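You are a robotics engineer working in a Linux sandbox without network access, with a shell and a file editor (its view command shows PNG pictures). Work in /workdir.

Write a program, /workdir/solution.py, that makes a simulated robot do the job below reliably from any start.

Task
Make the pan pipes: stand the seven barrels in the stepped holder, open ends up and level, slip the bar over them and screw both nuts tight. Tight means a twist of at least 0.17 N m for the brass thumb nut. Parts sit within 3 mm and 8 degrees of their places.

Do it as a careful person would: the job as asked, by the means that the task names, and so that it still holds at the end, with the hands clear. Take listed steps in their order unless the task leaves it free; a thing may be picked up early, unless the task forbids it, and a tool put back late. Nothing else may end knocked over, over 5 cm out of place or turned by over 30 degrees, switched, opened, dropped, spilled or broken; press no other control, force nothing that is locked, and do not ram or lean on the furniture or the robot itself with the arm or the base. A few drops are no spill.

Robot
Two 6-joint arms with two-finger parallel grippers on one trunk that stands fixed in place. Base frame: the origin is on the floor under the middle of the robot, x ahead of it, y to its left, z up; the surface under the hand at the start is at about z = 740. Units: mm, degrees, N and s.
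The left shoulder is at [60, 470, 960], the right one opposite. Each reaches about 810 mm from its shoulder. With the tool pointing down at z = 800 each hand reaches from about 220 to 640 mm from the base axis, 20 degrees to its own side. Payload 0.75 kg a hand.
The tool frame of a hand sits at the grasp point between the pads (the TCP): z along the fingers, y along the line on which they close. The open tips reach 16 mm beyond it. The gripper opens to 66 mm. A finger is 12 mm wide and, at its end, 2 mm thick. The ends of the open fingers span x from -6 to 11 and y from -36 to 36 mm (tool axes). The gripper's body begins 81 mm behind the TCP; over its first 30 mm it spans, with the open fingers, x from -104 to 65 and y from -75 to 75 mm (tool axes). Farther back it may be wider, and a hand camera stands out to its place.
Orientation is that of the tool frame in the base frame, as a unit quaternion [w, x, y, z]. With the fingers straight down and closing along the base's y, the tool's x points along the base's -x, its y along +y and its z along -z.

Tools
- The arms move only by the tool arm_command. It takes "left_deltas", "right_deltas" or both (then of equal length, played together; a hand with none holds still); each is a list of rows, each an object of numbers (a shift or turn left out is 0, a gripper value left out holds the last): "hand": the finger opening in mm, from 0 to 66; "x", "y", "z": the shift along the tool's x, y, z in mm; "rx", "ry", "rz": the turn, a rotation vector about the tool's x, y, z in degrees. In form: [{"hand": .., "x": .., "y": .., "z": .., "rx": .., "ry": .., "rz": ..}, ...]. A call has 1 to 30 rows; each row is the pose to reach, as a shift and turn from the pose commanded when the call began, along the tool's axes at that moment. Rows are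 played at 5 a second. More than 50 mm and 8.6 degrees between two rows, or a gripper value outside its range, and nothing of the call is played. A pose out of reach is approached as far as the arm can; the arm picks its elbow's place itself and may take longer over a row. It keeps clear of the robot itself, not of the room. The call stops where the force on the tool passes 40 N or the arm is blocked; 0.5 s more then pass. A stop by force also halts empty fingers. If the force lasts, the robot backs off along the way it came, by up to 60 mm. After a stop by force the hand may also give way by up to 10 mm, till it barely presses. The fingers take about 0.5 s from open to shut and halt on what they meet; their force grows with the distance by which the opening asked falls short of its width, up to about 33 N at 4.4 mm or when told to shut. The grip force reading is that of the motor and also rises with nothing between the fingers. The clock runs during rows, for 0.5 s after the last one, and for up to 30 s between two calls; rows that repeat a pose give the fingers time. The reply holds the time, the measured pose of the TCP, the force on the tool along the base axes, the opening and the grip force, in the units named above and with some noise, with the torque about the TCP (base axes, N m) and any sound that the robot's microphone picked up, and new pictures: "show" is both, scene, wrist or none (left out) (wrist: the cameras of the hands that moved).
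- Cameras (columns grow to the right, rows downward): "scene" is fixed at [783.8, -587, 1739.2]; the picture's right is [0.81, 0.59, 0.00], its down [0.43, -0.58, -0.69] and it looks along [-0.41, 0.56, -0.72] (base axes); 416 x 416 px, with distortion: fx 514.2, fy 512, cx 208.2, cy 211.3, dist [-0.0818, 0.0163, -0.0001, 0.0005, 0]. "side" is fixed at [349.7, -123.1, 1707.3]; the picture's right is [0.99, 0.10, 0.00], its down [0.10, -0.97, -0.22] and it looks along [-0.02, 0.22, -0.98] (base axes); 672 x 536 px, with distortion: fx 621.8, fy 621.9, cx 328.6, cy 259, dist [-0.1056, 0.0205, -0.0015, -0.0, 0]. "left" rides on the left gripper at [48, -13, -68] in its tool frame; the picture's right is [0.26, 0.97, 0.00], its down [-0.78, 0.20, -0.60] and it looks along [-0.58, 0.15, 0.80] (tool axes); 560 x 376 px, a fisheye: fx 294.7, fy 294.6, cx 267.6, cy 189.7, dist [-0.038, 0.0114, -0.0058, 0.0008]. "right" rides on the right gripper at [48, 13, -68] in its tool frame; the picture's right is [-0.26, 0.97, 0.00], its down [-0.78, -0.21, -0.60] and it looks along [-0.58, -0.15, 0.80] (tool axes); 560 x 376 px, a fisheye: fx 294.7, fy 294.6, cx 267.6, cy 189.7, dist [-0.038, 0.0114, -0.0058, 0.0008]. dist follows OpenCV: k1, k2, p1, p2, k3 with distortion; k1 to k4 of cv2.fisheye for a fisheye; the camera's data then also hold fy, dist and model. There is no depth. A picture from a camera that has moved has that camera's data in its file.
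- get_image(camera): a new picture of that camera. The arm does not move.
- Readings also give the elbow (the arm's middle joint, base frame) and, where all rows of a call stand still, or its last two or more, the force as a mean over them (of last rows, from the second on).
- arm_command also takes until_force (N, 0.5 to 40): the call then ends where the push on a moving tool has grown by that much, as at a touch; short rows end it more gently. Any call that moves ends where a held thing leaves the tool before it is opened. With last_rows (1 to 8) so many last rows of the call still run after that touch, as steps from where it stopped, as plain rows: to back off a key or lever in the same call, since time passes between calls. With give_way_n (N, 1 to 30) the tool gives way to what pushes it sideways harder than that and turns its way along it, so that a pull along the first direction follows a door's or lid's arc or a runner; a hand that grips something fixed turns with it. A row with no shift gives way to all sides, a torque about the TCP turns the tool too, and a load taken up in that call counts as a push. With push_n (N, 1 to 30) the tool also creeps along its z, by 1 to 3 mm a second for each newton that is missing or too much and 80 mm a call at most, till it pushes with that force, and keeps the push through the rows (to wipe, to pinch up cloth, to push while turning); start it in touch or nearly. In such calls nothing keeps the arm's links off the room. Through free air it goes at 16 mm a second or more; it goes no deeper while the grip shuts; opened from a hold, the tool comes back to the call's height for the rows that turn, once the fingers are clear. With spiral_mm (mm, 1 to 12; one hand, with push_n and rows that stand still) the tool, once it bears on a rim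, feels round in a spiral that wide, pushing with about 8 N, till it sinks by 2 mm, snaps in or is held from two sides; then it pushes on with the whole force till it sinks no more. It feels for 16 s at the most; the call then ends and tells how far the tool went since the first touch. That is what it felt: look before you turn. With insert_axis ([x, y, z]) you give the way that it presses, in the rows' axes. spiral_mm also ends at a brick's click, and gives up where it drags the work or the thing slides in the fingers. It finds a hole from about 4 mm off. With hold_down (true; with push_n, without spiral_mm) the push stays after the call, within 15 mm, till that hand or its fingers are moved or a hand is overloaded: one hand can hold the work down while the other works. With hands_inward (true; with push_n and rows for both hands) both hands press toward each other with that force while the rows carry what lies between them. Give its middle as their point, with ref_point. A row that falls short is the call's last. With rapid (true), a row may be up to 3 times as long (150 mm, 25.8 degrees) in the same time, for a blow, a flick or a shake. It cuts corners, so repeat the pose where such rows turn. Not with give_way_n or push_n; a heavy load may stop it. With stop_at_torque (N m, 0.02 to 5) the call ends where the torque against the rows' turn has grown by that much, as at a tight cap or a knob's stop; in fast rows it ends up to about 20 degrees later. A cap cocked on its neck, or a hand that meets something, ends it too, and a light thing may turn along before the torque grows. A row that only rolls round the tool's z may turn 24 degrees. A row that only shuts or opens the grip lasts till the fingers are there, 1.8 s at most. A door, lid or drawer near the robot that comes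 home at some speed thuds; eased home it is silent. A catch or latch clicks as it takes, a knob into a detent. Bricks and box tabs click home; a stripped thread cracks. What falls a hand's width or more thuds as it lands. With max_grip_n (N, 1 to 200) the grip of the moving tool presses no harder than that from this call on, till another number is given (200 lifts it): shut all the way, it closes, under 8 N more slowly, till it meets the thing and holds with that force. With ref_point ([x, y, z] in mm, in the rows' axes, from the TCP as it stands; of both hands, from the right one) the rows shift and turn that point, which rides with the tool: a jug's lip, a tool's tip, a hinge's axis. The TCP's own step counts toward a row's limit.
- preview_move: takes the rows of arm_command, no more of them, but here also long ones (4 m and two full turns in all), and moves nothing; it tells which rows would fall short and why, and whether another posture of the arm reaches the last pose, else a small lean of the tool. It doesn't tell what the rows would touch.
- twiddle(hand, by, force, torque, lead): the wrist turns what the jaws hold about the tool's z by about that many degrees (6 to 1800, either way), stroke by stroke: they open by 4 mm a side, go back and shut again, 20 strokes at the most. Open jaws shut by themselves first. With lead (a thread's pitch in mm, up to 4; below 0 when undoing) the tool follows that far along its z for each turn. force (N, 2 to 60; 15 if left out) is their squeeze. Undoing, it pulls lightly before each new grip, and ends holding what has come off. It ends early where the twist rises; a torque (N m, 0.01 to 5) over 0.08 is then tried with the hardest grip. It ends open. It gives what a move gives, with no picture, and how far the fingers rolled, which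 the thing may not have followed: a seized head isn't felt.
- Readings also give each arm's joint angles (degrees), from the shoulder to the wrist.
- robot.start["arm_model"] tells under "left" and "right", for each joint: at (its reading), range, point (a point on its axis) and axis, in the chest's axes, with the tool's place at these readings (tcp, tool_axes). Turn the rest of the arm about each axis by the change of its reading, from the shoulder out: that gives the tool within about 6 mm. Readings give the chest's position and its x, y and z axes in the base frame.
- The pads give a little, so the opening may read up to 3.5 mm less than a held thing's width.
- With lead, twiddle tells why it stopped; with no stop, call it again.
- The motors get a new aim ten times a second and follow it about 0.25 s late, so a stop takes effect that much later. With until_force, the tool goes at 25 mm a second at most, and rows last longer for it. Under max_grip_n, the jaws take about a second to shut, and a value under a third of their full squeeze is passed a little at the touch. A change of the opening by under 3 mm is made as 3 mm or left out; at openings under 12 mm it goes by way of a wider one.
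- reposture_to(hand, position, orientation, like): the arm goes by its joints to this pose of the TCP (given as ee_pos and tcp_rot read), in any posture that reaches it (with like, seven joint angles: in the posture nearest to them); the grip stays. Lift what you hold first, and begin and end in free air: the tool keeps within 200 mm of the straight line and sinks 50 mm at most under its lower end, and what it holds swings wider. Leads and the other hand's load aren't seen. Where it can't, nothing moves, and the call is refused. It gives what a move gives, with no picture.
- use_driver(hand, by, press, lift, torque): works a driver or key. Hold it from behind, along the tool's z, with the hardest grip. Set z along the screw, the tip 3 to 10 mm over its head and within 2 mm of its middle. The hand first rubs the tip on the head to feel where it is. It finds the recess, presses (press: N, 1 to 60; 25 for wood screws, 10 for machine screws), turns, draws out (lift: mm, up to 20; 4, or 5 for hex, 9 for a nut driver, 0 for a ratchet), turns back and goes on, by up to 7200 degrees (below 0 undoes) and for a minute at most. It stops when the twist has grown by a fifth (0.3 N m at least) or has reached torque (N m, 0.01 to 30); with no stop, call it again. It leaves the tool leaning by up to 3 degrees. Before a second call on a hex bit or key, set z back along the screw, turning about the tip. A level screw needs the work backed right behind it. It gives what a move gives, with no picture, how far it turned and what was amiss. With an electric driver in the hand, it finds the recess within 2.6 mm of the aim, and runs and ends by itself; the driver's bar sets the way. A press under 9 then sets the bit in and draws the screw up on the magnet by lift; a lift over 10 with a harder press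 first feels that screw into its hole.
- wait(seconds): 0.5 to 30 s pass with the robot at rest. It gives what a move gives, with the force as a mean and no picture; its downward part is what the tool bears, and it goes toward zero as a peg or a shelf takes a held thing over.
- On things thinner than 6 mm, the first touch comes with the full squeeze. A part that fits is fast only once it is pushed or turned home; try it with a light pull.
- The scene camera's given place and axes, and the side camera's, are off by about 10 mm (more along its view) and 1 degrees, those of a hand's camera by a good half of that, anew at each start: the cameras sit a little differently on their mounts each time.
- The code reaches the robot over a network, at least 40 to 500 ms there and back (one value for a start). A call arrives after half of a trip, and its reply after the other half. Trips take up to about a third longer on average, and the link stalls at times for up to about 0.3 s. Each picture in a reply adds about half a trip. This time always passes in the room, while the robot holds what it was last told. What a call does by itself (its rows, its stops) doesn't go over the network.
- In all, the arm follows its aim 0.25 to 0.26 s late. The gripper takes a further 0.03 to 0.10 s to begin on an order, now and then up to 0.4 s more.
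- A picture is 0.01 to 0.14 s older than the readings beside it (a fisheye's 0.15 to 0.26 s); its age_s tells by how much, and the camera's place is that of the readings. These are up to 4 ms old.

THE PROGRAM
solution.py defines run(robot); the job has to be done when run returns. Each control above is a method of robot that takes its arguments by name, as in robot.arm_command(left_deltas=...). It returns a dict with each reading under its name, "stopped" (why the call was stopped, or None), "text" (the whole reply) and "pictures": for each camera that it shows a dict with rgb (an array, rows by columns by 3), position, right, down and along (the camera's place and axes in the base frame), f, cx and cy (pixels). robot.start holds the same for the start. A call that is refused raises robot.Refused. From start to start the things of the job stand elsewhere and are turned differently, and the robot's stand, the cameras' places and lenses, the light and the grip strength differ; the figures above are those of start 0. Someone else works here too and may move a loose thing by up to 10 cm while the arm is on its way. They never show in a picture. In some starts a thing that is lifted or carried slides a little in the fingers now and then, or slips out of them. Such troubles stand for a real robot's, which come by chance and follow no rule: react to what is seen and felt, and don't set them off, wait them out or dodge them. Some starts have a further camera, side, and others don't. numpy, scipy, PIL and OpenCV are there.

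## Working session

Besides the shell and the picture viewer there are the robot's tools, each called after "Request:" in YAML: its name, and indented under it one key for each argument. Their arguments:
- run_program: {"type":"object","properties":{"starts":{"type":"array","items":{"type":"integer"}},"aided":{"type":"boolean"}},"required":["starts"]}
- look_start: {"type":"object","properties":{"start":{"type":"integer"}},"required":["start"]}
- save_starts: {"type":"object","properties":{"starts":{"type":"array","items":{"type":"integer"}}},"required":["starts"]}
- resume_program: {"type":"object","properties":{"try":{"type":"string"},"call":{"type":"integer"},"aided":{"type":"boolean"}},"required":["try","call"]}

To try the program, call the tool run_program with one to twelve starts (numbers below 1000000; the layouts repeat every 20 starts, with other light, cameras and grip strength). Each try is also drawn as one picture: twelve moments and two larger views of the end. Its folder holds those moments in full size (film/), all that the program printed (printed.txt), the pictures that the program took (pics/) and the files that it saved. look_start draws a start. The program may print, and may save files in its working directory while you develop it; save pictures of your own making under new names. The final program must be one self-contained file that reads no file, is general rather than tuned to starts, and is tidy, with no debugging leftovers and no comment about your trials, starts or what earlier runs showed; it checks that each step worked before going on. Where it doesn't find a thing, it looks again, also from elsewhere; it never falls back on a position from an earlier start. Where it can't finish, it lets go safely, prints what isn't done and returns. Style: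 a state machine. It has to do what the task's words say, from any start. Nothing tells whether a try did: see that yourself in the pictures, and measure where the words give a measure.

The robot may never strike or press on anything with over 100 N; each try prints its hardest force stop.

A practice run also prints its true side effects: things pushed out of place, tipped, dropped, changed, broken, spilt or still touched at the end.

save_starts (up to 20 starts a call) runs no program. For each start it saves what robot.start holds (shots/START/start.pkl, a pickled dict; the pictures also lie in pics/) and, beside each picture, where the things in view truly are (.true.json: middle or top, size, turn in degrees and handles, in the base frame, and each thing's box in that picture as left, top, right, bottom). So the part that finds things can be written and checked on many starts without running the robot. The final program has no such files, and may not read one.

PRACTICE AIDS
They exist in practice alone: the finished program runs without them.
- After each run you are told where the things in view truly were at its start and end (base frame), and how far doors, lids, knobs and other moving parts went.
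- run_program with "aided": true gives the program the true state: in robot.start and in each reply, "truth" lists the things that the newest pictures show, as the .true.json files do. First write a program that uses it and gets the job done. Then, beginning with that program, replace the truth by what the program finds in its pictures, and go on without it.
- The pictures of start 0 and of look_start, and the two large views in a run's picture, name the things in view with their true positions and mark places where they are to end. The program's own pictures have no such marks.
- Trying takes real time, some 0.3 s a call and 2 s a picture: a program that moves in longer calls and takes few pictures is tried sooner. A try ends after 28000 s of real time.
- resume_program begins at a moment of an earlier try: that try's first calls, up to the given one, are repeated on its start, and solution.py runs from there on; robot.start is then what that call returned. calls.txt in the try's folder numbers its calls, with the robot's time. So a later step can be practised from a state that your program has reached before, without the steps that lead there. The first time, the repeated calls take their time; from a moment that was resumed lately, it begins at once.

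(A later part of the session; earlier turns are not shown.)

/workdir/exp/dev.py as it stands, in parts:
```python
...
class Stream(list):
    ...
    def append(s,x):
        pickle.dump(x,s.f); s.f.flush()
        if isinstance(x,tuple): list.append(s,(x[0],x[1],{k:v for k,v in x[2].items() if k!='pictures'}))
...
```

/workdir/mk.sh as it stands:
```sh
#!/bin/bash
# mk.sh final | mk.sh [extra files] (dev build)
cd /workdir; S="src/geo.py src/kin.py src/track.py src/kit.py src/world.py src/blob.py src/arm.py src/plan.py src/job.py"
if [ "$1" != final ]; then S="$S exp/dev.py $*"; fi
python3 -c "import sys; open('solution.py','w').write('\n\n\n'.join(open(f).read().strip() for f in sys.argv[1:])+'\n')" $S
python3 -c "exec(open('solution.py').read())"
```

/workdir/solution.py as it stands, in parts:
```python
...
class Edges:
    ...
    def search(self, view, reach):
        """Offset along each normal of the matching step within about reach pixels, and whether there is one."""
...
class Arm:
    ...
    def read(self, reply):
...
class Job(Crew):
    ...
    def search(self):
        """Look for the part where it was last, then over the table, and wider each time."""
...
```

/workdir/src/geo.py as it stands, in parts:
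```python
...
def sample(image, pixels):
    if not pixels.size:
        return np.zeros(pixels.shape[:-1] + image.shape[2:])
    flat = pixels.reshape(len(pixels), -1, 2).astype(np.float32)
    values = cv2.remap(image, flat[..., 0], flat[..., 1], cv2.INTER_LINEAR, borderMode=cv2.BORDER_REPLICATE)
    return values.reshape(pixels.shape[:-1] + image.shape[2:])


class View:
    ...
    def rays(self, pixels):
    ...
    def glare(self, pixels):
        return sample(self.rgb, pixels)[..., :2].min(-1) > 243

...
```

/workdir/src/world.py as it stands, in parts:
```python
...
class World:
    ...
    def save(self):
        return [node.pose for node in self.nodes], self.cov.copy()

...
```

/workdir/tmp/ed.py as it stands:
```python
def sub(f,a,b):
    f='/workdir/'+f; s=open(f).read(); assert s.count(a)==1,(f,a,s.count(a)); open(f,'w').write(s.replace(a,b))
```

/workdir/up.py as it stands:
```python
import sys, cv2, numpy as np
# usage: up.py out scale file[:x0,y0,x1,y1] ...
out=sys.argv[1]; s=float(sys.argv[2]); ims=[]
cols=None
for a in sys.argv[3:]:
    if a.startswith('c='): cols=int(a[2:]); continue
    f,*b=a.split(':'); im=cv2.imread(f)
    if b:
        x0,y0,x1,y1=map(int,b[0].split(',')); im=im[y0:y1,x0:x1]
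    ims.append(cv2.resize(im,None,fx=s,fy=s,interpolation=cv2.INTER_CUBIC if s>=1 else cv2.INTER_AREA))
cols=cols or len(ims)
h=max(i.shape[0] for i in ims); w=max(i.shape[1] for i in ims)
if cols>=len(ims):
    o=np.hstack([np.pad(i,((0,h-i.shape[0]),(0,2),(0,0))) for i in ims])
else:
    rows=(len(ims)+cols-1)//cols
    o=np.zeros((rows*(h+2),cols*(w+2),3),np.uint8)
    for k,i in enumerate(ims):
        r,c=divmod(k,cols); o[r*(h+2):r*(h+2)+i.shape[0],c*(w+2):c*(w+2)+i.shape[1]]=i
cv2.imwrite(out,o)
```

```bash
cd /workdir; ls runs/040_start959/pics | awk -F_ '$1>=425 && $1<=535' | grep png | tr '\n' ' '; ls runs/040_start959; cat src/blob.py
```

```text
426_left.png 436_left.png 449_right.png 450_right.png 452_right.png 456_left.png 461_right.png 464_right.png 466_right.png 469_left.png 473_right.png 477_right.png 479_right.png 482_left.png 486_right.png 489_right.png 492_right.png 495_left.png 499_right.png 502_right.png 504_right.png 508_left.png 512_right.png 515_right.png 517_right.png 520_left.png 525_right.png calls.txt
film
film.png
pics
printed.txt
solution.py
# ---------------------------------------------------------------- finding a loose part by its colour

TONE_AXES = unit([[1, -1, 0], [1, 1, -2], [1, 1, 1]])
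TONES = SHADES @ TONE_AXES.T


def misfit(hues, paint, palest, deepest):
    """From 0 to 1: how far each hue is from the paint's, within this range of its saturation."""
    strength = np.clip((hues * paint).sum(-1) / (paint ** 2).sum(-1), palest, deepest)
    return np.clip(np.linalg.norm(hues - paint * strength[:, None], axis=1) / .13 - .25, 0, 1)


class Sight:
    """A hand picture, its camera's pose, the known things before it, and the part that is sought."""

    def __init__(self, view, camera, parts, piece):
        self.view, self.camera, self.parts, self.piece = view, camera, parts, piece

    def shows(self, points):
        points = apply(inv(self.camera), points)
        distances = np.linalg.norm(points, axis=1)
        return self.view.sees(points) & (distances < 420) & (cast(self.parts, unit(points))[0] > distances)

    def patch(self, middle, spare=14):
        point = apply(inv(self.camera), middle)
        half = 1.15 * self.view.focus[0] * math.atan((self.piece.radius + spare) / np.linalg.norm(point))
        stride = half / (28 if self.piece.small else 50)
        return Patch(self, self.view.project(point) - half, (2 * half, 2 * half), stride)

    def spots(self):
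        """Places where enough of the part's paint shows."""
        patch, spots = Patch(self, np.zeros(2), self.view.rgb.shape[1::-1], 2), []
        mask = (patch.evidence > .4).reshape(patch.pixels.shape[:2]).astype(np.uint8)
        mask = cv2.morphologyEx(mask, cv2.MORPH_OPEN, np.ones((2, 2)))
        count, labels = cv2.connectedComponents(cv2.morphologyEx(mask, cv2.MORPH_CLOSE, np.ones((5, 5))))
        for label in range(1, count):
            inside = labels.ravel() == label
            ray = self.camera[:3, :3] @ unit(patch.rays[inside].mean(0))
            if ray[2] < -.3:
                distance = min(np.median(patch.depth[inside]), -self.camera[2, 3] / ray[2]) + 8 / ray[2]
                if inside.sum() * (2 * distance / self.view.focus[0]) ** 2 > 8 * self.piece.radius:
                    spots.append(self.camera[:3, 3] + ray * distance)
        return spots


class Patch:
    """Some pixels of a sight, and how far each speaks for the part's paint rather than for the known things there."""

    def __init__(self, sight, corner, size, stride):
        view, self.camera, self.solids = sight.view, sight.camera, sight.piece.solids
        self.pixels = corner + np.stack(np.meshgrid(*[np.arange(0, n, stride) for n in size]), -1)
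        self.rays = view.rays(self.pixels.reshape(-1, 2))
        self.depth, behind, _ = cast(sight.parts, self.rays)
        tones = np.log(sample(cv2.GaussianBlur(view.rgb, (0, 0), .8), self.pixels).reshape(-1, 3) + 8) @ TONE_AXES.T
        hue, expected, own = tones[:, :2], TONES[behind, :2], TONES[self.solids[0].paint, :2]
        plain = np.linalg.norm(hue - expected, axis=1) < .1
        if plain.sum() > 100:
            hue = hue - np.median((hue - expected)[plain], 0)
        palest = np.interp(tones[:, 2], (9, 9.25), (.52, .3))
        against, toward = misfit(hue, expected, .7, 1.3), misfit(hue, own, palest, 1.8)
        self.usable = view.sees(self.rays * 100) & ~np.isin(behind, [PAINTS.index('steel'), PAINTS.index('finger')])
        self.usable &= ~view.glare(self.pixels).ravel()
        self.evidence = (against - toward) * self.usable
        sure = self.evidence > .5
        self.dark = np.clip(2 * (np.median(tones[sure, 2]) - tones[:, 2]) - 1.5, -1, 1) if sure.any() else 0 * sure

    def score(self, pose):
        """The shares of the patch that speak for this pose, that the part would cover, and that fit its dark holes."""
        depth, paint, _ = cast([(inv(self.camera) @ pose, self.solids)], self.rays)
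        shown = (depth < self.depth + 3) & self.usable
        hole = shown & (paint == PAINTS.index('hole'))
        return np.array([self.evidence[shown].sum(), shown.sum(), self.dark[hole].sum()]) / len(shown)


def climb(score, pose, pivot, moves, size):
    """Improve a pose by ever smaller tries of some shifts and turns about the point pivot of its own frame."""
    best = score(pose)
    for _ in range(60):
        start = best
        for move in np.vstack([moves, -moves]) * size:
            about = frame(None, apply(pose, pivot))
            trial = about @ twist(move) @ inv(about) @ pose
            value = score(trial)
            if value > best:
                best, pose = value, trial
        if best < start + 1e-5:
            size /= 2
        if size < .3:
            break
    return best, pose


def meeting_point(eyes, points):
    """The point nearest to the lines from these eyes through these points."""
    across = [np.eye(3) - .99 * np.outer(ray, ray) for ray in unit(np.subtract(points, eyes))]
    return np.linalg.solve(sum(across), sum(a @ point for a, point in zip(across, points)))


def resting_pose(sights, spot, terrain, berths):
    """The pose at rest, maybe one of the berths, that explains these sights best; None if no pose does.

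    Level rests are favoured, and more so a nut on its head, whose flanks then mirror the ground instead of paint.
    """
    piece = sights[0].piece
    patches = [sight.patch(spot) for sight in sights]

    def gap(pose, size=1):
        corners, middle = apply(pose, piece.corners), apply(pose, piece.middle)
        return (corners[:, 2] - terrain.under(middle + size * (corners - middle))).min()

    def score(pose, supported=False):
        evidence, cover, holes = sum(patch.score(pose) for patch in patches)
        return evidence + holes - (0 if supported else .02 * min(abs(gap(pose)), 8) * cover)

    moves = np.diag([1, 1, 1] + [1 / piece.radius] * 3)
    poses = [frame(turn, spot) @ shifted(*-piece.middle) for turn in piece.attitudes]
    fits = [(1.06 * score(pose, True), pose) for pose in berths]
    for pose in poses[:2] + sorted(poses[2:], key=score)[-5:]:
        fits.append(climb(score, pose, piece.middle, moves, 4))
        if abs(math.sin(2 * tilt_of(pose))) > .01:
            continue
        for start in (pose, shifted(*apply(fits[-1][1], piece.middle) - spot) @ pose):
            value, level = climb(score, shifted(z=-gap(start, .8)) @ start, piece.middle, moves[[0, 1, 5]], 4)
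            on_head = piece.small and level[2, 2] < -.9 and level[2, 3] < POST_TOP
            fits.append(((1.1 if on_head else 1.06) * value, level))
    pose = max(fits, key=lambda fit: fit[0])[1]
    evidence, cover, _ = sum(patch.score(pose) for patch in patches)
    stray = sum(np.maximum(patch.evidence, 0).mean() for patch in patches) - evidence
    return pose if evidence > max(.33 * cover, .7 * stray) and gap(pose) < 15 else None
```

```bash
cd /workdir; P=runs/040_start959/pics; python3 up.py v/a.png 0.8 $P/449_right.png $P/450_right.png $P/452_right.png $P/456_left.png $P/461_right.png $P/464_right.png $P/466_right.png $P/469_left.png $P/517_right.png $P/520_left.png $P/525_right.png  c=3; ls $P | awk -F_ '$1>=525 && $1<=560' | grep png | tr '\n' ' '
```

```text
525_right.png 536_right.png 541_right.png 554_right.png 556_right.png 
```

View /workdir/v/a.png

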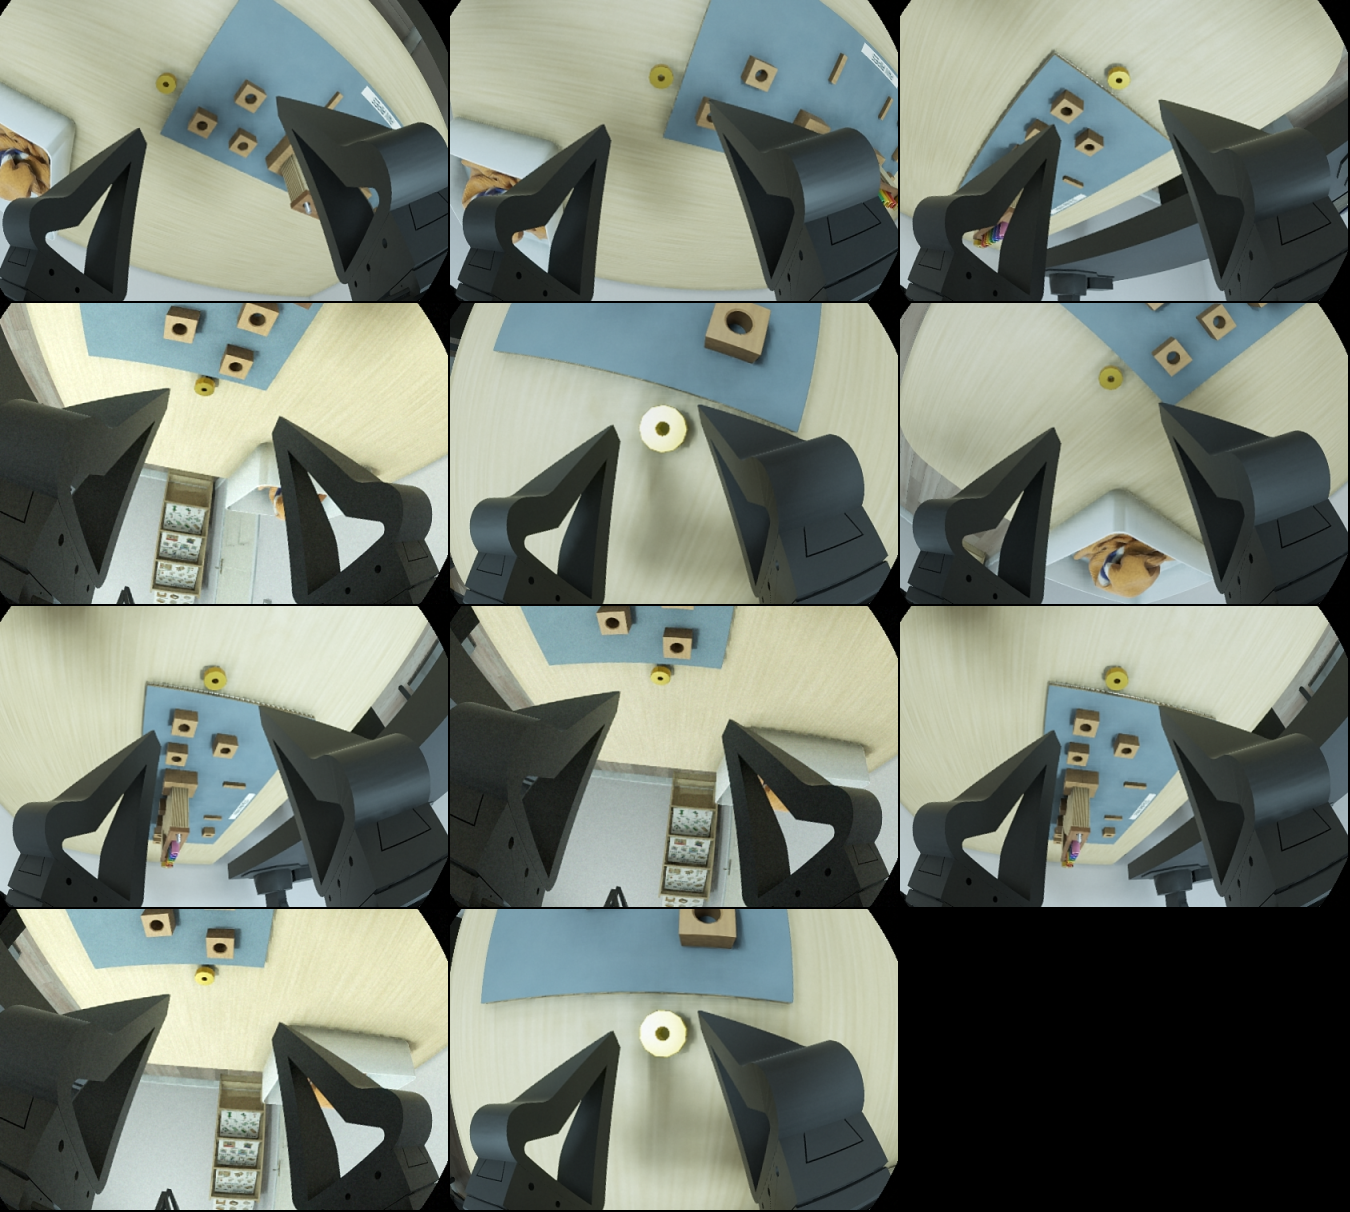

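```bash
cd /workdir; cat src/track.py; python3 - <<'EOF'
from PIL import Image
import numpy as np
for n in (461,473,486,499,512,525):
    im=np.array(Image.open(f'/workdir/runs/040_start959/pics/{n}_right.png').convert('RGB'))
    sub=im[120:200,225:310]
    print(n, im[150,250], im[155,285], im[140,265], im[160,320], im[190,265])
EOF
P=runs/040_start959/pics; python3 - <<'EOF'
from PIL import Image
ims=[Image.open(f'/workdir/runs/040_start959/pics/{n}_right.png').convert('RGB').crop((205,95,330,215)).resize((375,360),Image.LANCZOS) for n in (461,473,486,499,512,525)]
o=Image.new('RGB',(375*3,720))
for i,m in enumerate(ims): o.paste(m,(375*(i%3),360*(i//3)))
o.save('/workdir/v/a.png')
EOF
```

```text
# ---------------------------------------------------------------- finding modelled edges in pictures

PAINT = {'table': (188, 188, 153), 'board': (86, 115, 128), 'ply': (157, 154, 117), 'block': (128, 110, 79),
         'bar': (137, 114, 88), 'hole': (38, 34, 22), 'steel': (150, 155, 160), 'label': (205, 215, 212),
         'finger': (42, 46, 44), 'glare': (255, 255, 215), 'brass': (150, 135, 48), 'pink': (165, 110, 134),
         'purple': (100, 72, 140), 'blue': (58, 86, 148), 'green': (59, 128, 71), 'yellow': (160, 148, 44),
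         'orange': (165, 102, 40), 'red': (136, 58, 49)}
PAINTS = list(PAINT)
SHADES = np.log(np.array(list(PAINT.values()), float) + 8)
GLOSSY = PAINTS.index('pink')


class Solid:
    """A convex piece: a prism given by the corners of its two ends, or a cylinder along z."""

    def __init__(self, paint, corners=None, centre=None, radius=0, half=0, traced=True):
        self.paint, self.traced = PAINTS.index(paint), traced
        self.round = corners is None
        if self.round:
            self.centre, self.radius, self.half = np.array(centre, float), radius, half
            self.reach = math.hypot(radius, half)
            turns = np.arange(16) * math.pi / 8
            self.corners = self.centre + [(radius * math.cos(a), radius * math.sin(a), z)
                                          for z in (-half, half) for a in turns]
            return
        self.corners = np.array(corners, float)
        self.centre = self.corners.mean(0)
        self.reach = np.linalg.norm(self.corners - self.centre, axis=1).max()
        n = len(self.corners) // 2
        ring = [(i, (i + 1) % n) for i in range(n)]
        self.links = np.array(ring + [(a + n, b + n) for a, b in ring] + [(i, i + n) for i in range(n)])
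        a, b, c = self.corners[np.array([(0, 1, 2), (n, n + 1, n + 2)] + [(i, j, j + n) for i, j in ring]).T]
        normals = unit(np.cross(b - a, c - a))
        self.normals = normals * np.sign(((a - self.centre) * normals).sum(1))[:, None]
        self.offsets = (a * self.normals).sum(1)

    def hit(self, eye, rays):
        """Distance at which each ray enters the solid; inf where it misses."""
        if self.round:
            o = eye - self.centre
            a = np.maximum((rays[:, :2] ** 2).sum(1), 1e-12)
            b = rays[:, :2] @ o[:2]
            disc = b * b - a * (o[:2] @ o[:2] - self.radius ** 2)
            root = np.sqrt(np.maximum(disc, 0))
            caps = (np.array([-self.half, self.half]) - o[2]) / (rays[:, 2:] + 1e-12)
            near = np.maximum((-b - root) / a, caps.min(1))
            far = np.where(disc > 0, np.minimum((-b + root) / a, caps.max(1)), -np.inf)
        else:
            slope = rays @ self.normals.T + 1e-12
            at = (self.offsets - self.normals @ eye) / slope
            near, far = np.where(slope < 0, at, -np.inf).max(1), np.where(slope > 0, at, np.inf).min(1)
        return np.where((near < far) & (near > 0), near, np.inf)

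    def outline(self, eye, pitch):
        """Points and directions along the edges, about pitch radians apart as seen from eye.

        The sheen of a glossy tube blurs its flanks inward, so these points are numbered in opposite pairs.
        """
        step = max(pitch * np.linalg.norm(self.centre - eye), .5)
        points, tangents, pairs, ends = [], [], [], []
        if self.round:
            n = max(12, int(4 * math.pi * self.radius / step))
            turns = (np.arange(n) + .5) * 2 * math.pi / n
            ring = np.stack([np.cos(turns), np.sin(turns), 0 * turns], 1)
            for z in [self.half] if self.half < .1 else [self.half, -self.half]:
                points.append(self.centre + ring * self.radius + [0, 0, z])
                tangents.append(np.cross(UP, ring))
                pairs.append(np.zeros(n, int))
            o = eye - self.centre
            if math.hypot(o[0], o[1]) > self.radius * 1.05 and self.half >= .1:
                for side in (-1, 1):
                    a = math.atan2(o[1], o[0]) + side * math.acos(self.radius / math.hypot(o[0], o[1]))
                    p = self.centre + self.radius * np.array([math.cos(a), math.sin(a), 0])
                    ends.append((p - UP * self.half, p + UP * self.half))
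        else:
            ends = self.corners[self.links]
        for a, b in ends:
            n = max(1, min(48, int(np.linalg.norm(b - a) / step + 1e-6)))
            points.append(a + ((np.arange(n) + .5) / n)[:, None] * (b - a))
            tangents.append(np.tile(unit(b - a), (n, 1)))
            pairs.append(np.arange(1, n + 1) * (self.paint >= GLOSSY))
        return np.vstack(points), np.vstack(tangents), np.concatenate(pairs)


def box(paint, xs, ys, zs, traced=True):
    ring = [(xs[0], ys[0]), (xs[1], ys[0]), (xs[1], ys[1]), (xs[0], ys[1])]
    return Solid(paint, [(x, y, z) for z in zs for x, y in ring], traced=traced)


def cylinder(paint, x, y, zs, radius, traced=True):
    return Solid(paint, centre=(x, y, (zs[0] + zs[1]) / 2), radius=radius, half=(zs[1] - zs[0]) / 2, traced=traced)


def opening(x, y, z, radius, traced=True):
    return cylinder('hole', x, y, (z - .03, z + .03), radius, traced)


def cast(parts, rays):
    """Depth, paint and part index of the first thing on each camera ray. A part is (pose in the camera, solids)."""
    depth, paint, owner = np.full(len(rays), np.inf), np.zeros(len(rays), int), np.full(len(rays), -1)
    for index, (pose, solids) in enumerate(parts):
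        eye, local = inv(pose)[:3, 3], rays @ pose[:3, :3]
        for solid in solids:
            way = solid.centre - eye
            gap = way @ way - solid.reach ** 2
            near = np.flatnonzero(local @ way > math.sqrt(gap)) if gap > 0 else np.arange(len(rays))
            if len(near):
                at = solid.hit(eye, local[near])
                first = at < depth[near]
                near = near[first]
                depth[near], paint[near], owner[near] = at[first], solid.paint, index
    return depth, paint, owner


class Edges:
    """Visible edge points of some parts, with the colour step to be expected across each."""

    def __init__(self, view, parts, wanted, pitch):
        found = [(np.zeros((0, 3)), np.zeros((0, 3)), np.zeros(0, int), np.zeros(0, int))]
        for index in wanted:
            pose, solids = parts[index]
            for solid in solids:
                if solid.traced:
                    p, t, pair = solid.outline(inv(pose)[:3, 3], pitch)
                    found.append((apply(pose, p), t @ pose[:3, :3].T, np.full(len(p), index),
                                  np.where(pair, pair + 50 * index, 0)))
        self.point, tangent, self.owner, self.pair = (np.concatenate(a) for a in zip(*found))
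        self.pixel = view.project(self.point)
        self.normal = unit(view.project(self.point + tangent * .1) - self.pixel)[:, ::-1] * [1, -1]
        self.keep(view.sees(self.point))
        self.keep(cast(parts, unit(self.point))[0] > np.linalg.norm(self.point, axis=1) - 1.5)
        across = self.pixel[:, None] + self.normal[:, None] * np.array([-3, -.6, .6, 3])[:, None]
        _, paint, owner = (a.reshape(-1, 4) for a in cast(parts, view.rays(across.reshape(-1, 2))))
        glaring = view.glare(self.pixel[:, None] + self.normal[:, None] * np.array([-4, -4, 4, 4])[:, None])
        paint[glaring & (paint == PAINTS.index('brass'))] = PAINTS.index('glare')
        self.paints = paint[:, 1:3]
        stark = np.isin(self.paints, [PAINTS.index(name) for name in ('hole', 'finger', 'glare')]).any(1)
        stark &= self.pair == 0
        step = SHADES[paint[:, 1]] - SHADES[paint[:, 2]]
        self.weights = unit(step - np.where(stark, 0, .85 + .15 * (self.pair > 0))[:, None] * step.mean(1)[:, None])
        self.contrast = (step * self.weights).sum(1)
        outer, outer_owner = paint[:, [0, 3]], owner[:, [0, 3]]
        rim = (outer == PAINTS.index('hole')) & (outer_owner == owner[:, 1:3]) & (self.paints >= GLOSSY)
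        clean = ((outer == self.paints) | rim).all(1)
        own = (owner[:, 1:3] == self.owner[:, None]).any(1)
        self.keep(clean & own & (self.contrast > .2) & (paint != PAINTS.index('steel')).all(1))
        self.keep((self.pair == 0) | (np.bincount(self.pair, minlength=1)[self.pair] == 2))

    def keep(self, which):
        for name, values in vars(self).items():
            setattr(self, name, values[which])

    def paired(self, values):
        """These values, with those of each pair of points replaced by their mean."""
        sums = np.zeros((self.pair.max() + 1,) + values.shape[1:])
        np.add.at(sums, self.pair, values)
        return np.where((self.pair > 0).reshape((-1,) + (1,) * (values.ndim - 1)), sums[self.pair] / 2, values)

    def search(self, view, reach):
        """Offset along each normal of the matching step within about reach pixels, and whether there is one."""
        soft = self.pair > 0
        reach = reach + 1.5 * soft
        steps = np.arange(-math.ceil(reach.max()) - 4, math.ceil(reach.max()) + 4.01, .5)
        lines = self.pixel[:, None] + self.normal[:, None] * steps[:, None]
        side = self.normal[:, None, ::-1] * [1.3, -1.3]
        colours = sum(sample(view.rgb, lines + k * side) for k in (-1, 0, 1)) / 3
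        shade = (np.log(colours + 8) * self.weights[:, None]).sum(2)
        drop = np.where(soft[:, None], shade[:, 3:-13] - shade[:, 13:-3], shade[:, 5:-11] - shade[:, 11:-5])
        drop /= self.contrast[:, None]
        rows, away = np.arange(len(drop)), abs(steps[8:-8]) / reach[:, None]
        best = (np.minimum(drop, 1 + .1 * drop) * np.exp(-.35 * away ** 2) * (away <= 1)).argmax(1)
        found = (drop[rows, best] > .25) & (abs(steps[best + 8]) < reach - .5)
        near = colours[rows[:, None], best[:, None] + np.arange(17)]
        change = near[:, 2:4].sum(1) - near[:, -4:-2].sum(1)
        mix = (near * (change - soft[:, None] * change.mean(1, keepdims=True))[:, None]).sum(2)
        slope = (mix[:, :-2] - mix[:, 2:]) * (abs(np.arange(-7, 8)) <= 5 + 2 * soft[:, None])
        slope = np.maximum(slope - .4 * slope.max(1, keepdims=True), 0) + 1e-9
        offset = steps[best + 8] + slope @ np.arange(-3.5, 3.6, .5) / slope.sum(1)
        return self.paired(offset), self.paired(found * 1.0) == 1

    def slopes(self, view):
        """How each point's offset along its normal changes with a shift and turn in the camera's frame."""
        moved = view.project(self.point[:, None] + np.eye(3) * .01) - self.pixel[:, None]
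        slopes = (moved * self.normal[:, None]).sum(2) / .01
        return self.paired(np.hstack([slopes, np.cross(self.point, slopes)]))

    def best_of(self, view, steps):
        """Of some shifts and turns in the camera's frame, the one that lays the edges best on the picture."""
        shade, scores = cv2.GaussianBlur(np.log(view.rgb + 8), (0, 0), 2), []
        for some in np.array_split(steps, len(steps) // 400 + 1):
            pixels = view.project(self.point @ rot(some[:, 3:]).transpose(0, 2, 1) + some[:, None, :3])
            drop = sample(shade, pixels - self.normal * 4) - sample(shade, pixels + self.normal * 4)
            scores.append(np.clip((drop * self.weights).sum(2) / self.contrast, -.6, .6).mean(1))
        return steps[np.concatenate(scores).argmax()]


461 [237 238 233] [233 234 196] [238 240 227] [81 87 72] [141 147 123]
473 [233 235 229] [231 231 195] [234 236 224] [80 84 71] [140 147 124]
486 [237 239 235] [234 235 199] [238 240 229] [81 87 74] [143 149 121]
499 [234 236 231] [231 232 196] [235 237 226] [80 84 71] [140 147 124]
512 [235 237 231] [230 230 195] [233 235 223] [78 84 70] [144 150 125]
525 [246 248 244] [243 245 210] [249 250 235] [82 87 75] [139 144 118]
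```

View /workdir/v/a.png

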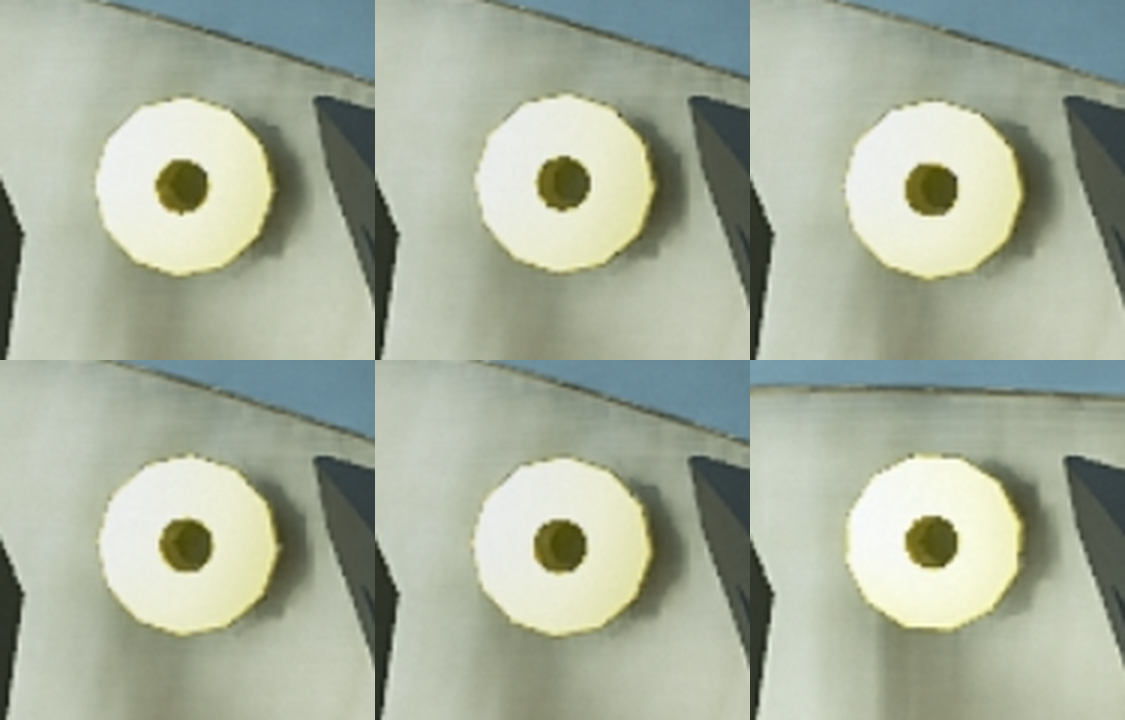

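```bash
cd /workdir; grep -n "class View" -A48 src/geo.py; python3 - <<'EOF'
from PIL import Image
import numpy as np, glob, cv2
for d in sorted(glob.glob('/workdir/runs/0[34][80]_start*')):
    out=[]
    for side in ('left','right'):
        fs=sorted(glob.glob(d+f'/pics/*_{side}.png'))[::3]
        m=[]
        for f in fs:
            im=cv2.GaussianBlur(np.array(Image.open(f).convert('RGB')).astype(np.float32),(0,0),1)
            m.append(im[...,:2].min(2).max())
        if m: out.append(np.percentile(m,[0,10,50,90,100]).round().astype(int).tolist())
    print(d[-12:],out)
EOF
```

```text
99:class View:
100-    """One picture with its lens."""
101-
102-    def __init__(self, picture):
103-        self.rgb = np.asarray(picture['rgb'], np.float32)
104-        self.focus = np.array([picture['f'], picture.get('fy', picture['f'])])
105-        self.centre = np.array([picture['cx'], picture['cy']])
106-        self.k = np.array(picture.get('dist', [0] * 5), float)
107-        self.fisheye = picture.get('model') == 'fisheye'
108-        self.given = squared_up([picture['right'], picture['down'], picture['along']], picture['position'])
109-
110-    def bend(self, s):
111-        return 1 + s * (self.k[0] + s * (self.k[1] + s * (self.k[2] + s * self.k[3])))
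112-
113-    def project(self, p):
114-        if self.fisheye:
115-            r = np.maximum(np.hypot(p[..., 0], p[..., 1]), 1e-9)
116-            angle = np.arctan2(r, p[..., 2])
117-            return p[..., :2] * (angle * self.bend(angle ** 2) / r)[..., None] * self.focus + self.centre
118-        k, x, y = self.k, p[..., 0] / p[..., 2], p[..., 1] / p[..., 2]
119-        s = x * x + y * y
120-        g = 1 + s * (k[0] + s * (k[1] + s * k[4]))
121-        bent = [x * g + 2 * k[2] * x * y + k[3] * (s + 2 * x * x), y * g + k[2] * (s + 2 * y * y) + 2 * k[3] * x * y]
122-        return np.stack(bent, -1) * self.focus + self.centre
123-
124-    def rays(self, pixels):
125-        q = (np.asarray(pixels, float) - self.centre) / self.focus
126-        if self.fisheye:
127-            angle = r = np.maximum(np.linalg.norm(q, axis=-1), 1e-9)
128-            for _ in range(6):
129-                angle = r / self.bend(angle ** 2)
130-            return np.concatenate([q * (np.sin(angle) / r)[..., None], np.cos(angle)[..., None]], -1)
131-        p = np.concatenate([q, np.ones(q.shape[:-1] + (1,))], -1)
132-        for _ in range(6):
133-            p[..., :2] += q - (self.project(p) - self.centre) / self.focus
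134-        return unit(p)
135-
136-    def glare(self, pixels):
137-        return sample(self.rgb, pixels)[..., :2].min(-1) > 243
138-
139-    def sees(self, p):
140-        pixels, size = self.project(p), np.array(self.rgb.shape[1::-1])
141-        inside = (pixels > 5).all(-1) & (pixels < size - 6).all(-1)
142-        return inside & (p[..., 2] > 5) & (unit(p)[..., 2] > (.56 if self.fisheye else .7))
143-
144-
s/030_start0 [[178, 178, 190, 206, 228], [204, 207, 217, 219, 219]]
/030_start15 [[211, 225, 230, 243, 252], [212, 220, 235, 252, 254]]
/030_start16 [[191, 195, 211, 225, 225], [234, 235, 241, 246, 248]]
s/030_start4 [[177, 191, 215, 239, 254], [186, 193, 203, 215, 243]]
s/030_start5 [[184, 193, 214, 233, 242], [188, 194, 215, 225, 229]]
s/030_start6 [[233, 243, 249, 255, 255], [215, 215, 219, 229, 232]]
038_start573 [[191, 205, 235, 243, 255], [190, 195, 217, 230, 236]]
038_start597 [[199, 202, 235, 248, 255], [187, 202, 216, 243, 251]]
038_start600 [[191, 196, 209, 232, 248], [196, 197, 210, 226, 234]]
038_start621 [[175, 192, 210, 241, 254], [183, 200, 211, 250, 254]]
038_start642 [[208, 212, 230, 248, 255], [199, 209, 226, 235, 253]]
038_start663 [[206, 213, 242, 255, 255], [194, 199, 219, 247, 255]]
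038_start684 [[162, 184, 194, 223, 247], [200, 203, 221, 240, 243]]
038_start705 [[164, 175, 197, 216, 251], [176, 183, 200, 231, 242]]
038_start726 [[199, 215, 225, 242, 255], [191, 195, 210, 236, 253]]
038_start747 [[216, 232, 244, 255, 255], [208, 214, 231, 242, 255]]
040_start768 [[204, 216, 230, 246, 254], [222, 224, 233, 251, 255]]
040_start789 [[198, 205, 217, 237, 247], [173, 177, 192, 205, 213]]
040_start810 [[200, 211, 228, 246, 255], [251, 251, 255, 255, 255]]
040_start831 [[199, 208, 222, 235, 237], [200, 230, 244, 255, 255]]
040_start852 [[216, 222, 236, 247, 255], [190, 196, 212, 221, 223]]
040_start874 [[210, 214, 222, 238, 242], [185, 189, 205, 221, 230]]
040_start895 [[191, 194, 206, 221, 243], [181, 186, 203, 212, 243]]
040_start916 [[203, 203, 203, 203, 203], [215, 216, 221, 233, 237]]
040_start938 [[192, 205, 230, 250, 254], [217, 220, 229, 240, 245]]
040_start959 [[222, 241, 254, 255, 255], [198, 201, 235, 240, 248]]
040_start973 [[184, 189, 210, 229, 245], [205, 208, 229, 244, 254]]
040_start997 [[189, 194, 216, 234, 255], [177, 195, 210, 239, 250]]
```

```bash
cd /workdir; cp solution.py tmp/sol_before.py; cat > tmp/e42.py <<'EOF'
from ed import sub
sub('src/geo.py', """    def glare(self, pixels):
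        return sample(self.rgb, pixels)[..., :2].min(-1) > 243
""", """    def glare(self, pixels):
        \"\"\"Where the picture is burnt out, or washed out and far brighter than the rest.\"\"\"
        colours, high = sample(self.rgb, pixels), max(1.15 * np.percentile(self.rgb[::8, ::8, 1], 85), 210)
        level = colours[..., :2].min(-1)
        return (level > 243) | (level > high) & (colours[..., 2] > .75 * level)
""")
EOF
PYTHONPATH=tmp python3 tmp/e42.py; ./mk.sh final; cat tmp/bg.py | head -20; cat > tmp/gl.py <<'EOF'
import sys, json, numpy as np, cv2
from PIL import Image
def load(f):
    g={}; exec(open(f).read(), g); return g
A,B=load('tmp/sol_before.py'),load('solution.py')
def pic(f):
    d=json.load(open(f[:-4]+'.json')); d['rgb']=np.array(Image.open(f).convert('RGB')); return d
for n in (461,473,486,499,512,525):
    p=pic(f'runs/040_start959/pics/{n}_right.png'); out=[]
    for G in (A,B):
        v=G['View'](p); g=p['rgb'][120:200,225:310,1].astype(float)
        m=(g>215).astype(np.uint8); m=cv2.morphologyEx(m,cv2.MORPH_CLOSE,np.ones((25,25)))
        ys,xs=np.nonzero(m); c=np.array([xs.mean()+225,ys.mean()+120]); ray=v.rays(c[None])[0]
        best=0
        for dist in np.arange(105,135,2.):
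            R=v.given[:3,:3].T; pose=G['frame'](R, ray*dist-R[:,2]*14)
            e=G['Edges'](v,[(pose,G['nut_solids']())],[0],.016)
            off,found=e.search(v,np.full(len(e.point),3.))
            best=max(best,(found&(abs(off)<1)).mean())
        out.append((len(e.point),round(best,2)))
    print(n,out)
EOF
python3 tmp/gl.py; cat runs/040_start997/printed.txt runs/038_start621/printed.txt
```

```text
exec(open('/workdir/exp/lib.py').read())
import json,glob
from PIL import Image
B={0:(398,95),9:(398,95),11:(398,95),1:(398,45),6:(398,45),13:(398,45),14:(398,45),2:(448,45),12:(448,45),15:(448,45),3:(348,45),5:(348,45),7:(348,45),17:(348,45),4:(398,145),8:(398,145),19:(398,145),10:(348,95),16:(348,95),18:(348,95)}
def pic(f):
    d=json.load(open(f[:-3]+'json')); d['rgb']=np.array(Image.open(f).convert('RGB')); return d
def err(g,n):
    if not g: return '      none      '
    p=max(g,key=lambda p:p[0,0]); e=p[:2,3]-B[n%20]; a=math.atan2(p[1,0],p[0,0])/DEG
    return '%4.0f %4.0f %4.0f%s'%(*e,a,'*' if np.hypot(*e)>35 or abs(a)>5 else ' ')+' '
if __name__=='__main__':
  for d in sorted(glob.glob('runs/03[1248]_start*')+glob.glob('runs/040_start*')):
    n=int(d.split('start')[1]); s=''
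    for k in ('004_scene','000_scene','000_side','000_left','000_right'):
        f=f'{d}/pics/{k}.png'
        s+=' | '+(err(board_guesses(View(pic(f))),n) if os.path.exists(f) else ' '*16)
    print(d[5:].ljust(13),'%2d'%(n%20),s,np.round(pic(f'{d}/pics/000_scene.png')['position']),flush=True)
461 [(81, np.float64(0.12)), (81, np.float64(0.32))]
473 [(87, np.float64(0.13)), (87, np.float64(0.25))]
486 [(80, np.float64(0.15)), (80, np.float64(0.32))]
499 [(83, np.float64(0.12)), (83, np.float64(0.25))]
512 [(83, np.float64(0.12)), (83, np.float64(0.27))]
525 [(77, np.float64(0.32)), (77, np.float64(0.32))]
left nut: it is not where it should be
left nut: it is not where it should be
left nut: tight; 3 strokes met 0.18 N m, after 6.3 turns
right nut: tight; 3 strokes met 0.18 N m, after 6.4 turns
The pan pipes are made.
yellow: it did not go in
left nut: it is not where it should be
left nut: tight; 3 strokes met 0.18 N m, after 6.3 turns
right nut: stopped in row 6 (right hand): the held thing left the tool; the commanded pose is now the measured one
right nut: it slipped out
right nut: tight; 3 strokes met 0.18 N m, after 6.2 turns
The pan pipes are made.
```

```bash
cd /workdir; ls runs/040_start997/pics | grep png | awk -F_ '$1>=280 && $1<=400' | tr '\n' ' '; echo; ls runs/038_start621/pics | grep png | awk -F_ '$1>=280 && $1<=400' | tr '\n' ' '
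```

```text
282_left.png 289_left.png 297_left.png 299_left.png 301_left.png 302_left.png 305_left.png 307_left.png 309_left.png 319_left.png 326_left.png 330_right.png 332_right.png 337_left.png 341_right.png 346_right.png 348_right.png 352_left.png 358_right.png 362_right.png 364_right.png 368_left.png 372_right.png 382_right.png 386_right.png 392_right.png 394_right.png 400_left.png 
284_right.png 289_right.png 296_right.png 298_right.png 299_right.png 302_left.png 306_left.png 313_left.png 317_left.png 331_left.png 333_left.png 335_left.png 336_left.png 337_left.png 338_left.png 341_left.png 343_left.png 346_left.png 349_left.png 351_left.png 352_left.png 353_left.png 355_left.png 356_left.png 359_left.png 366_left.png 371_left.png 375_left.png 377_left.png 380_left.png 395_left.png 
```

```bash
cd /workdir; P=runs/040_start997/pics; Q=runs/038_start621/pics; python3 up.py v/a.png 0.8 $P/341_right.png $P/358_right.png $P/372_right.png $Q/341_left.png $Q/346_left.png $Q/349_left.png $Q/353_left.png $Q/356_left.png $Q/359_left.png c=3
```

```text
(no output)
```

View /workdir/v/a.png

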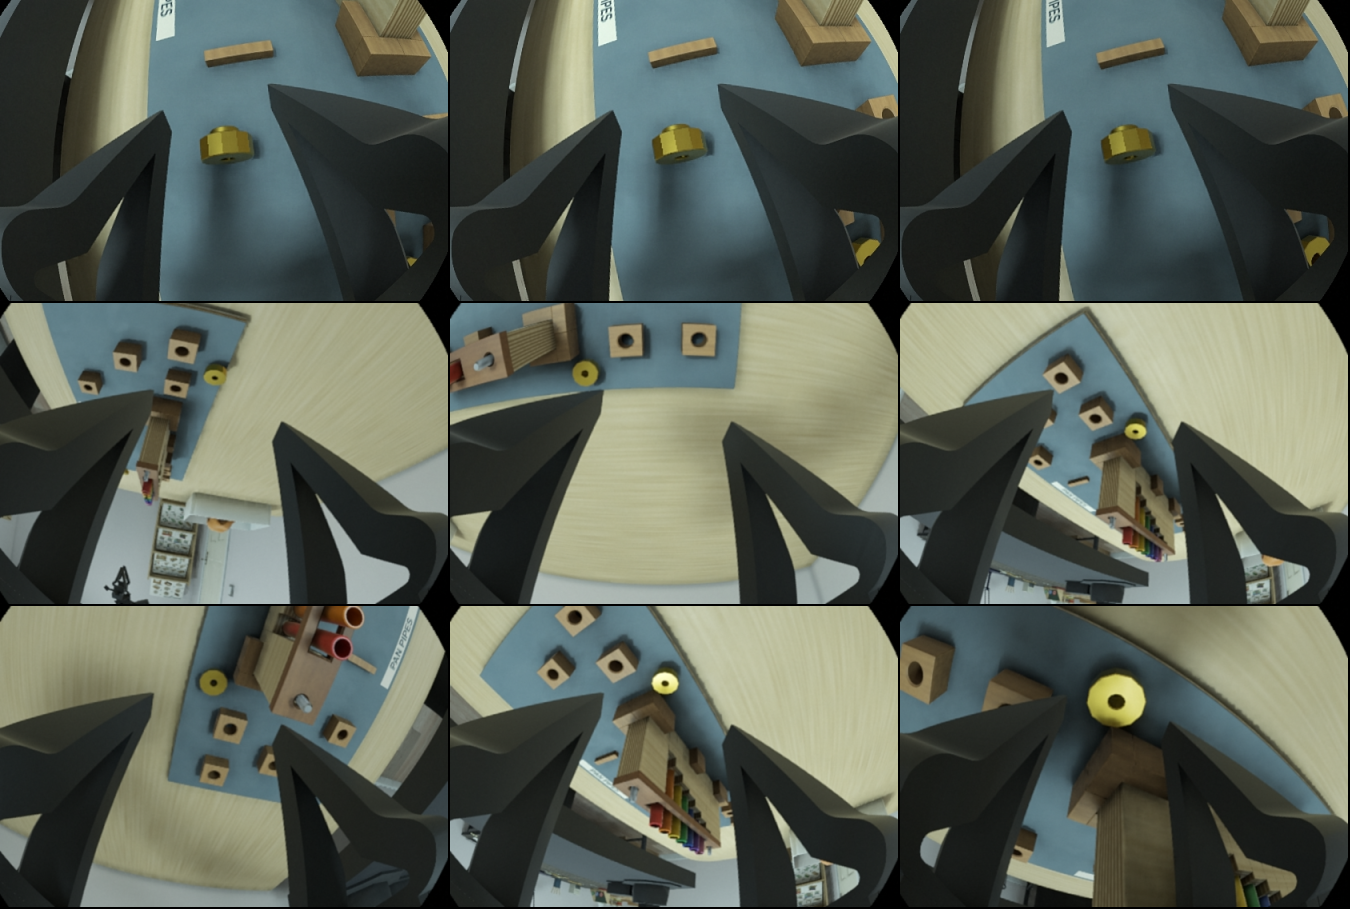

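```bash
cd /workdir; ./mk.sh final; awk 'length>120' solution.py | wc -l; cp solution.py old/final_041.py; cp -r src old/src_041; python3 -m pyflakes solution.py 2>&1 | head; grep -n "truth\|open(" solution.py
```

```text
0
python3.13: No module named pyflakes
```

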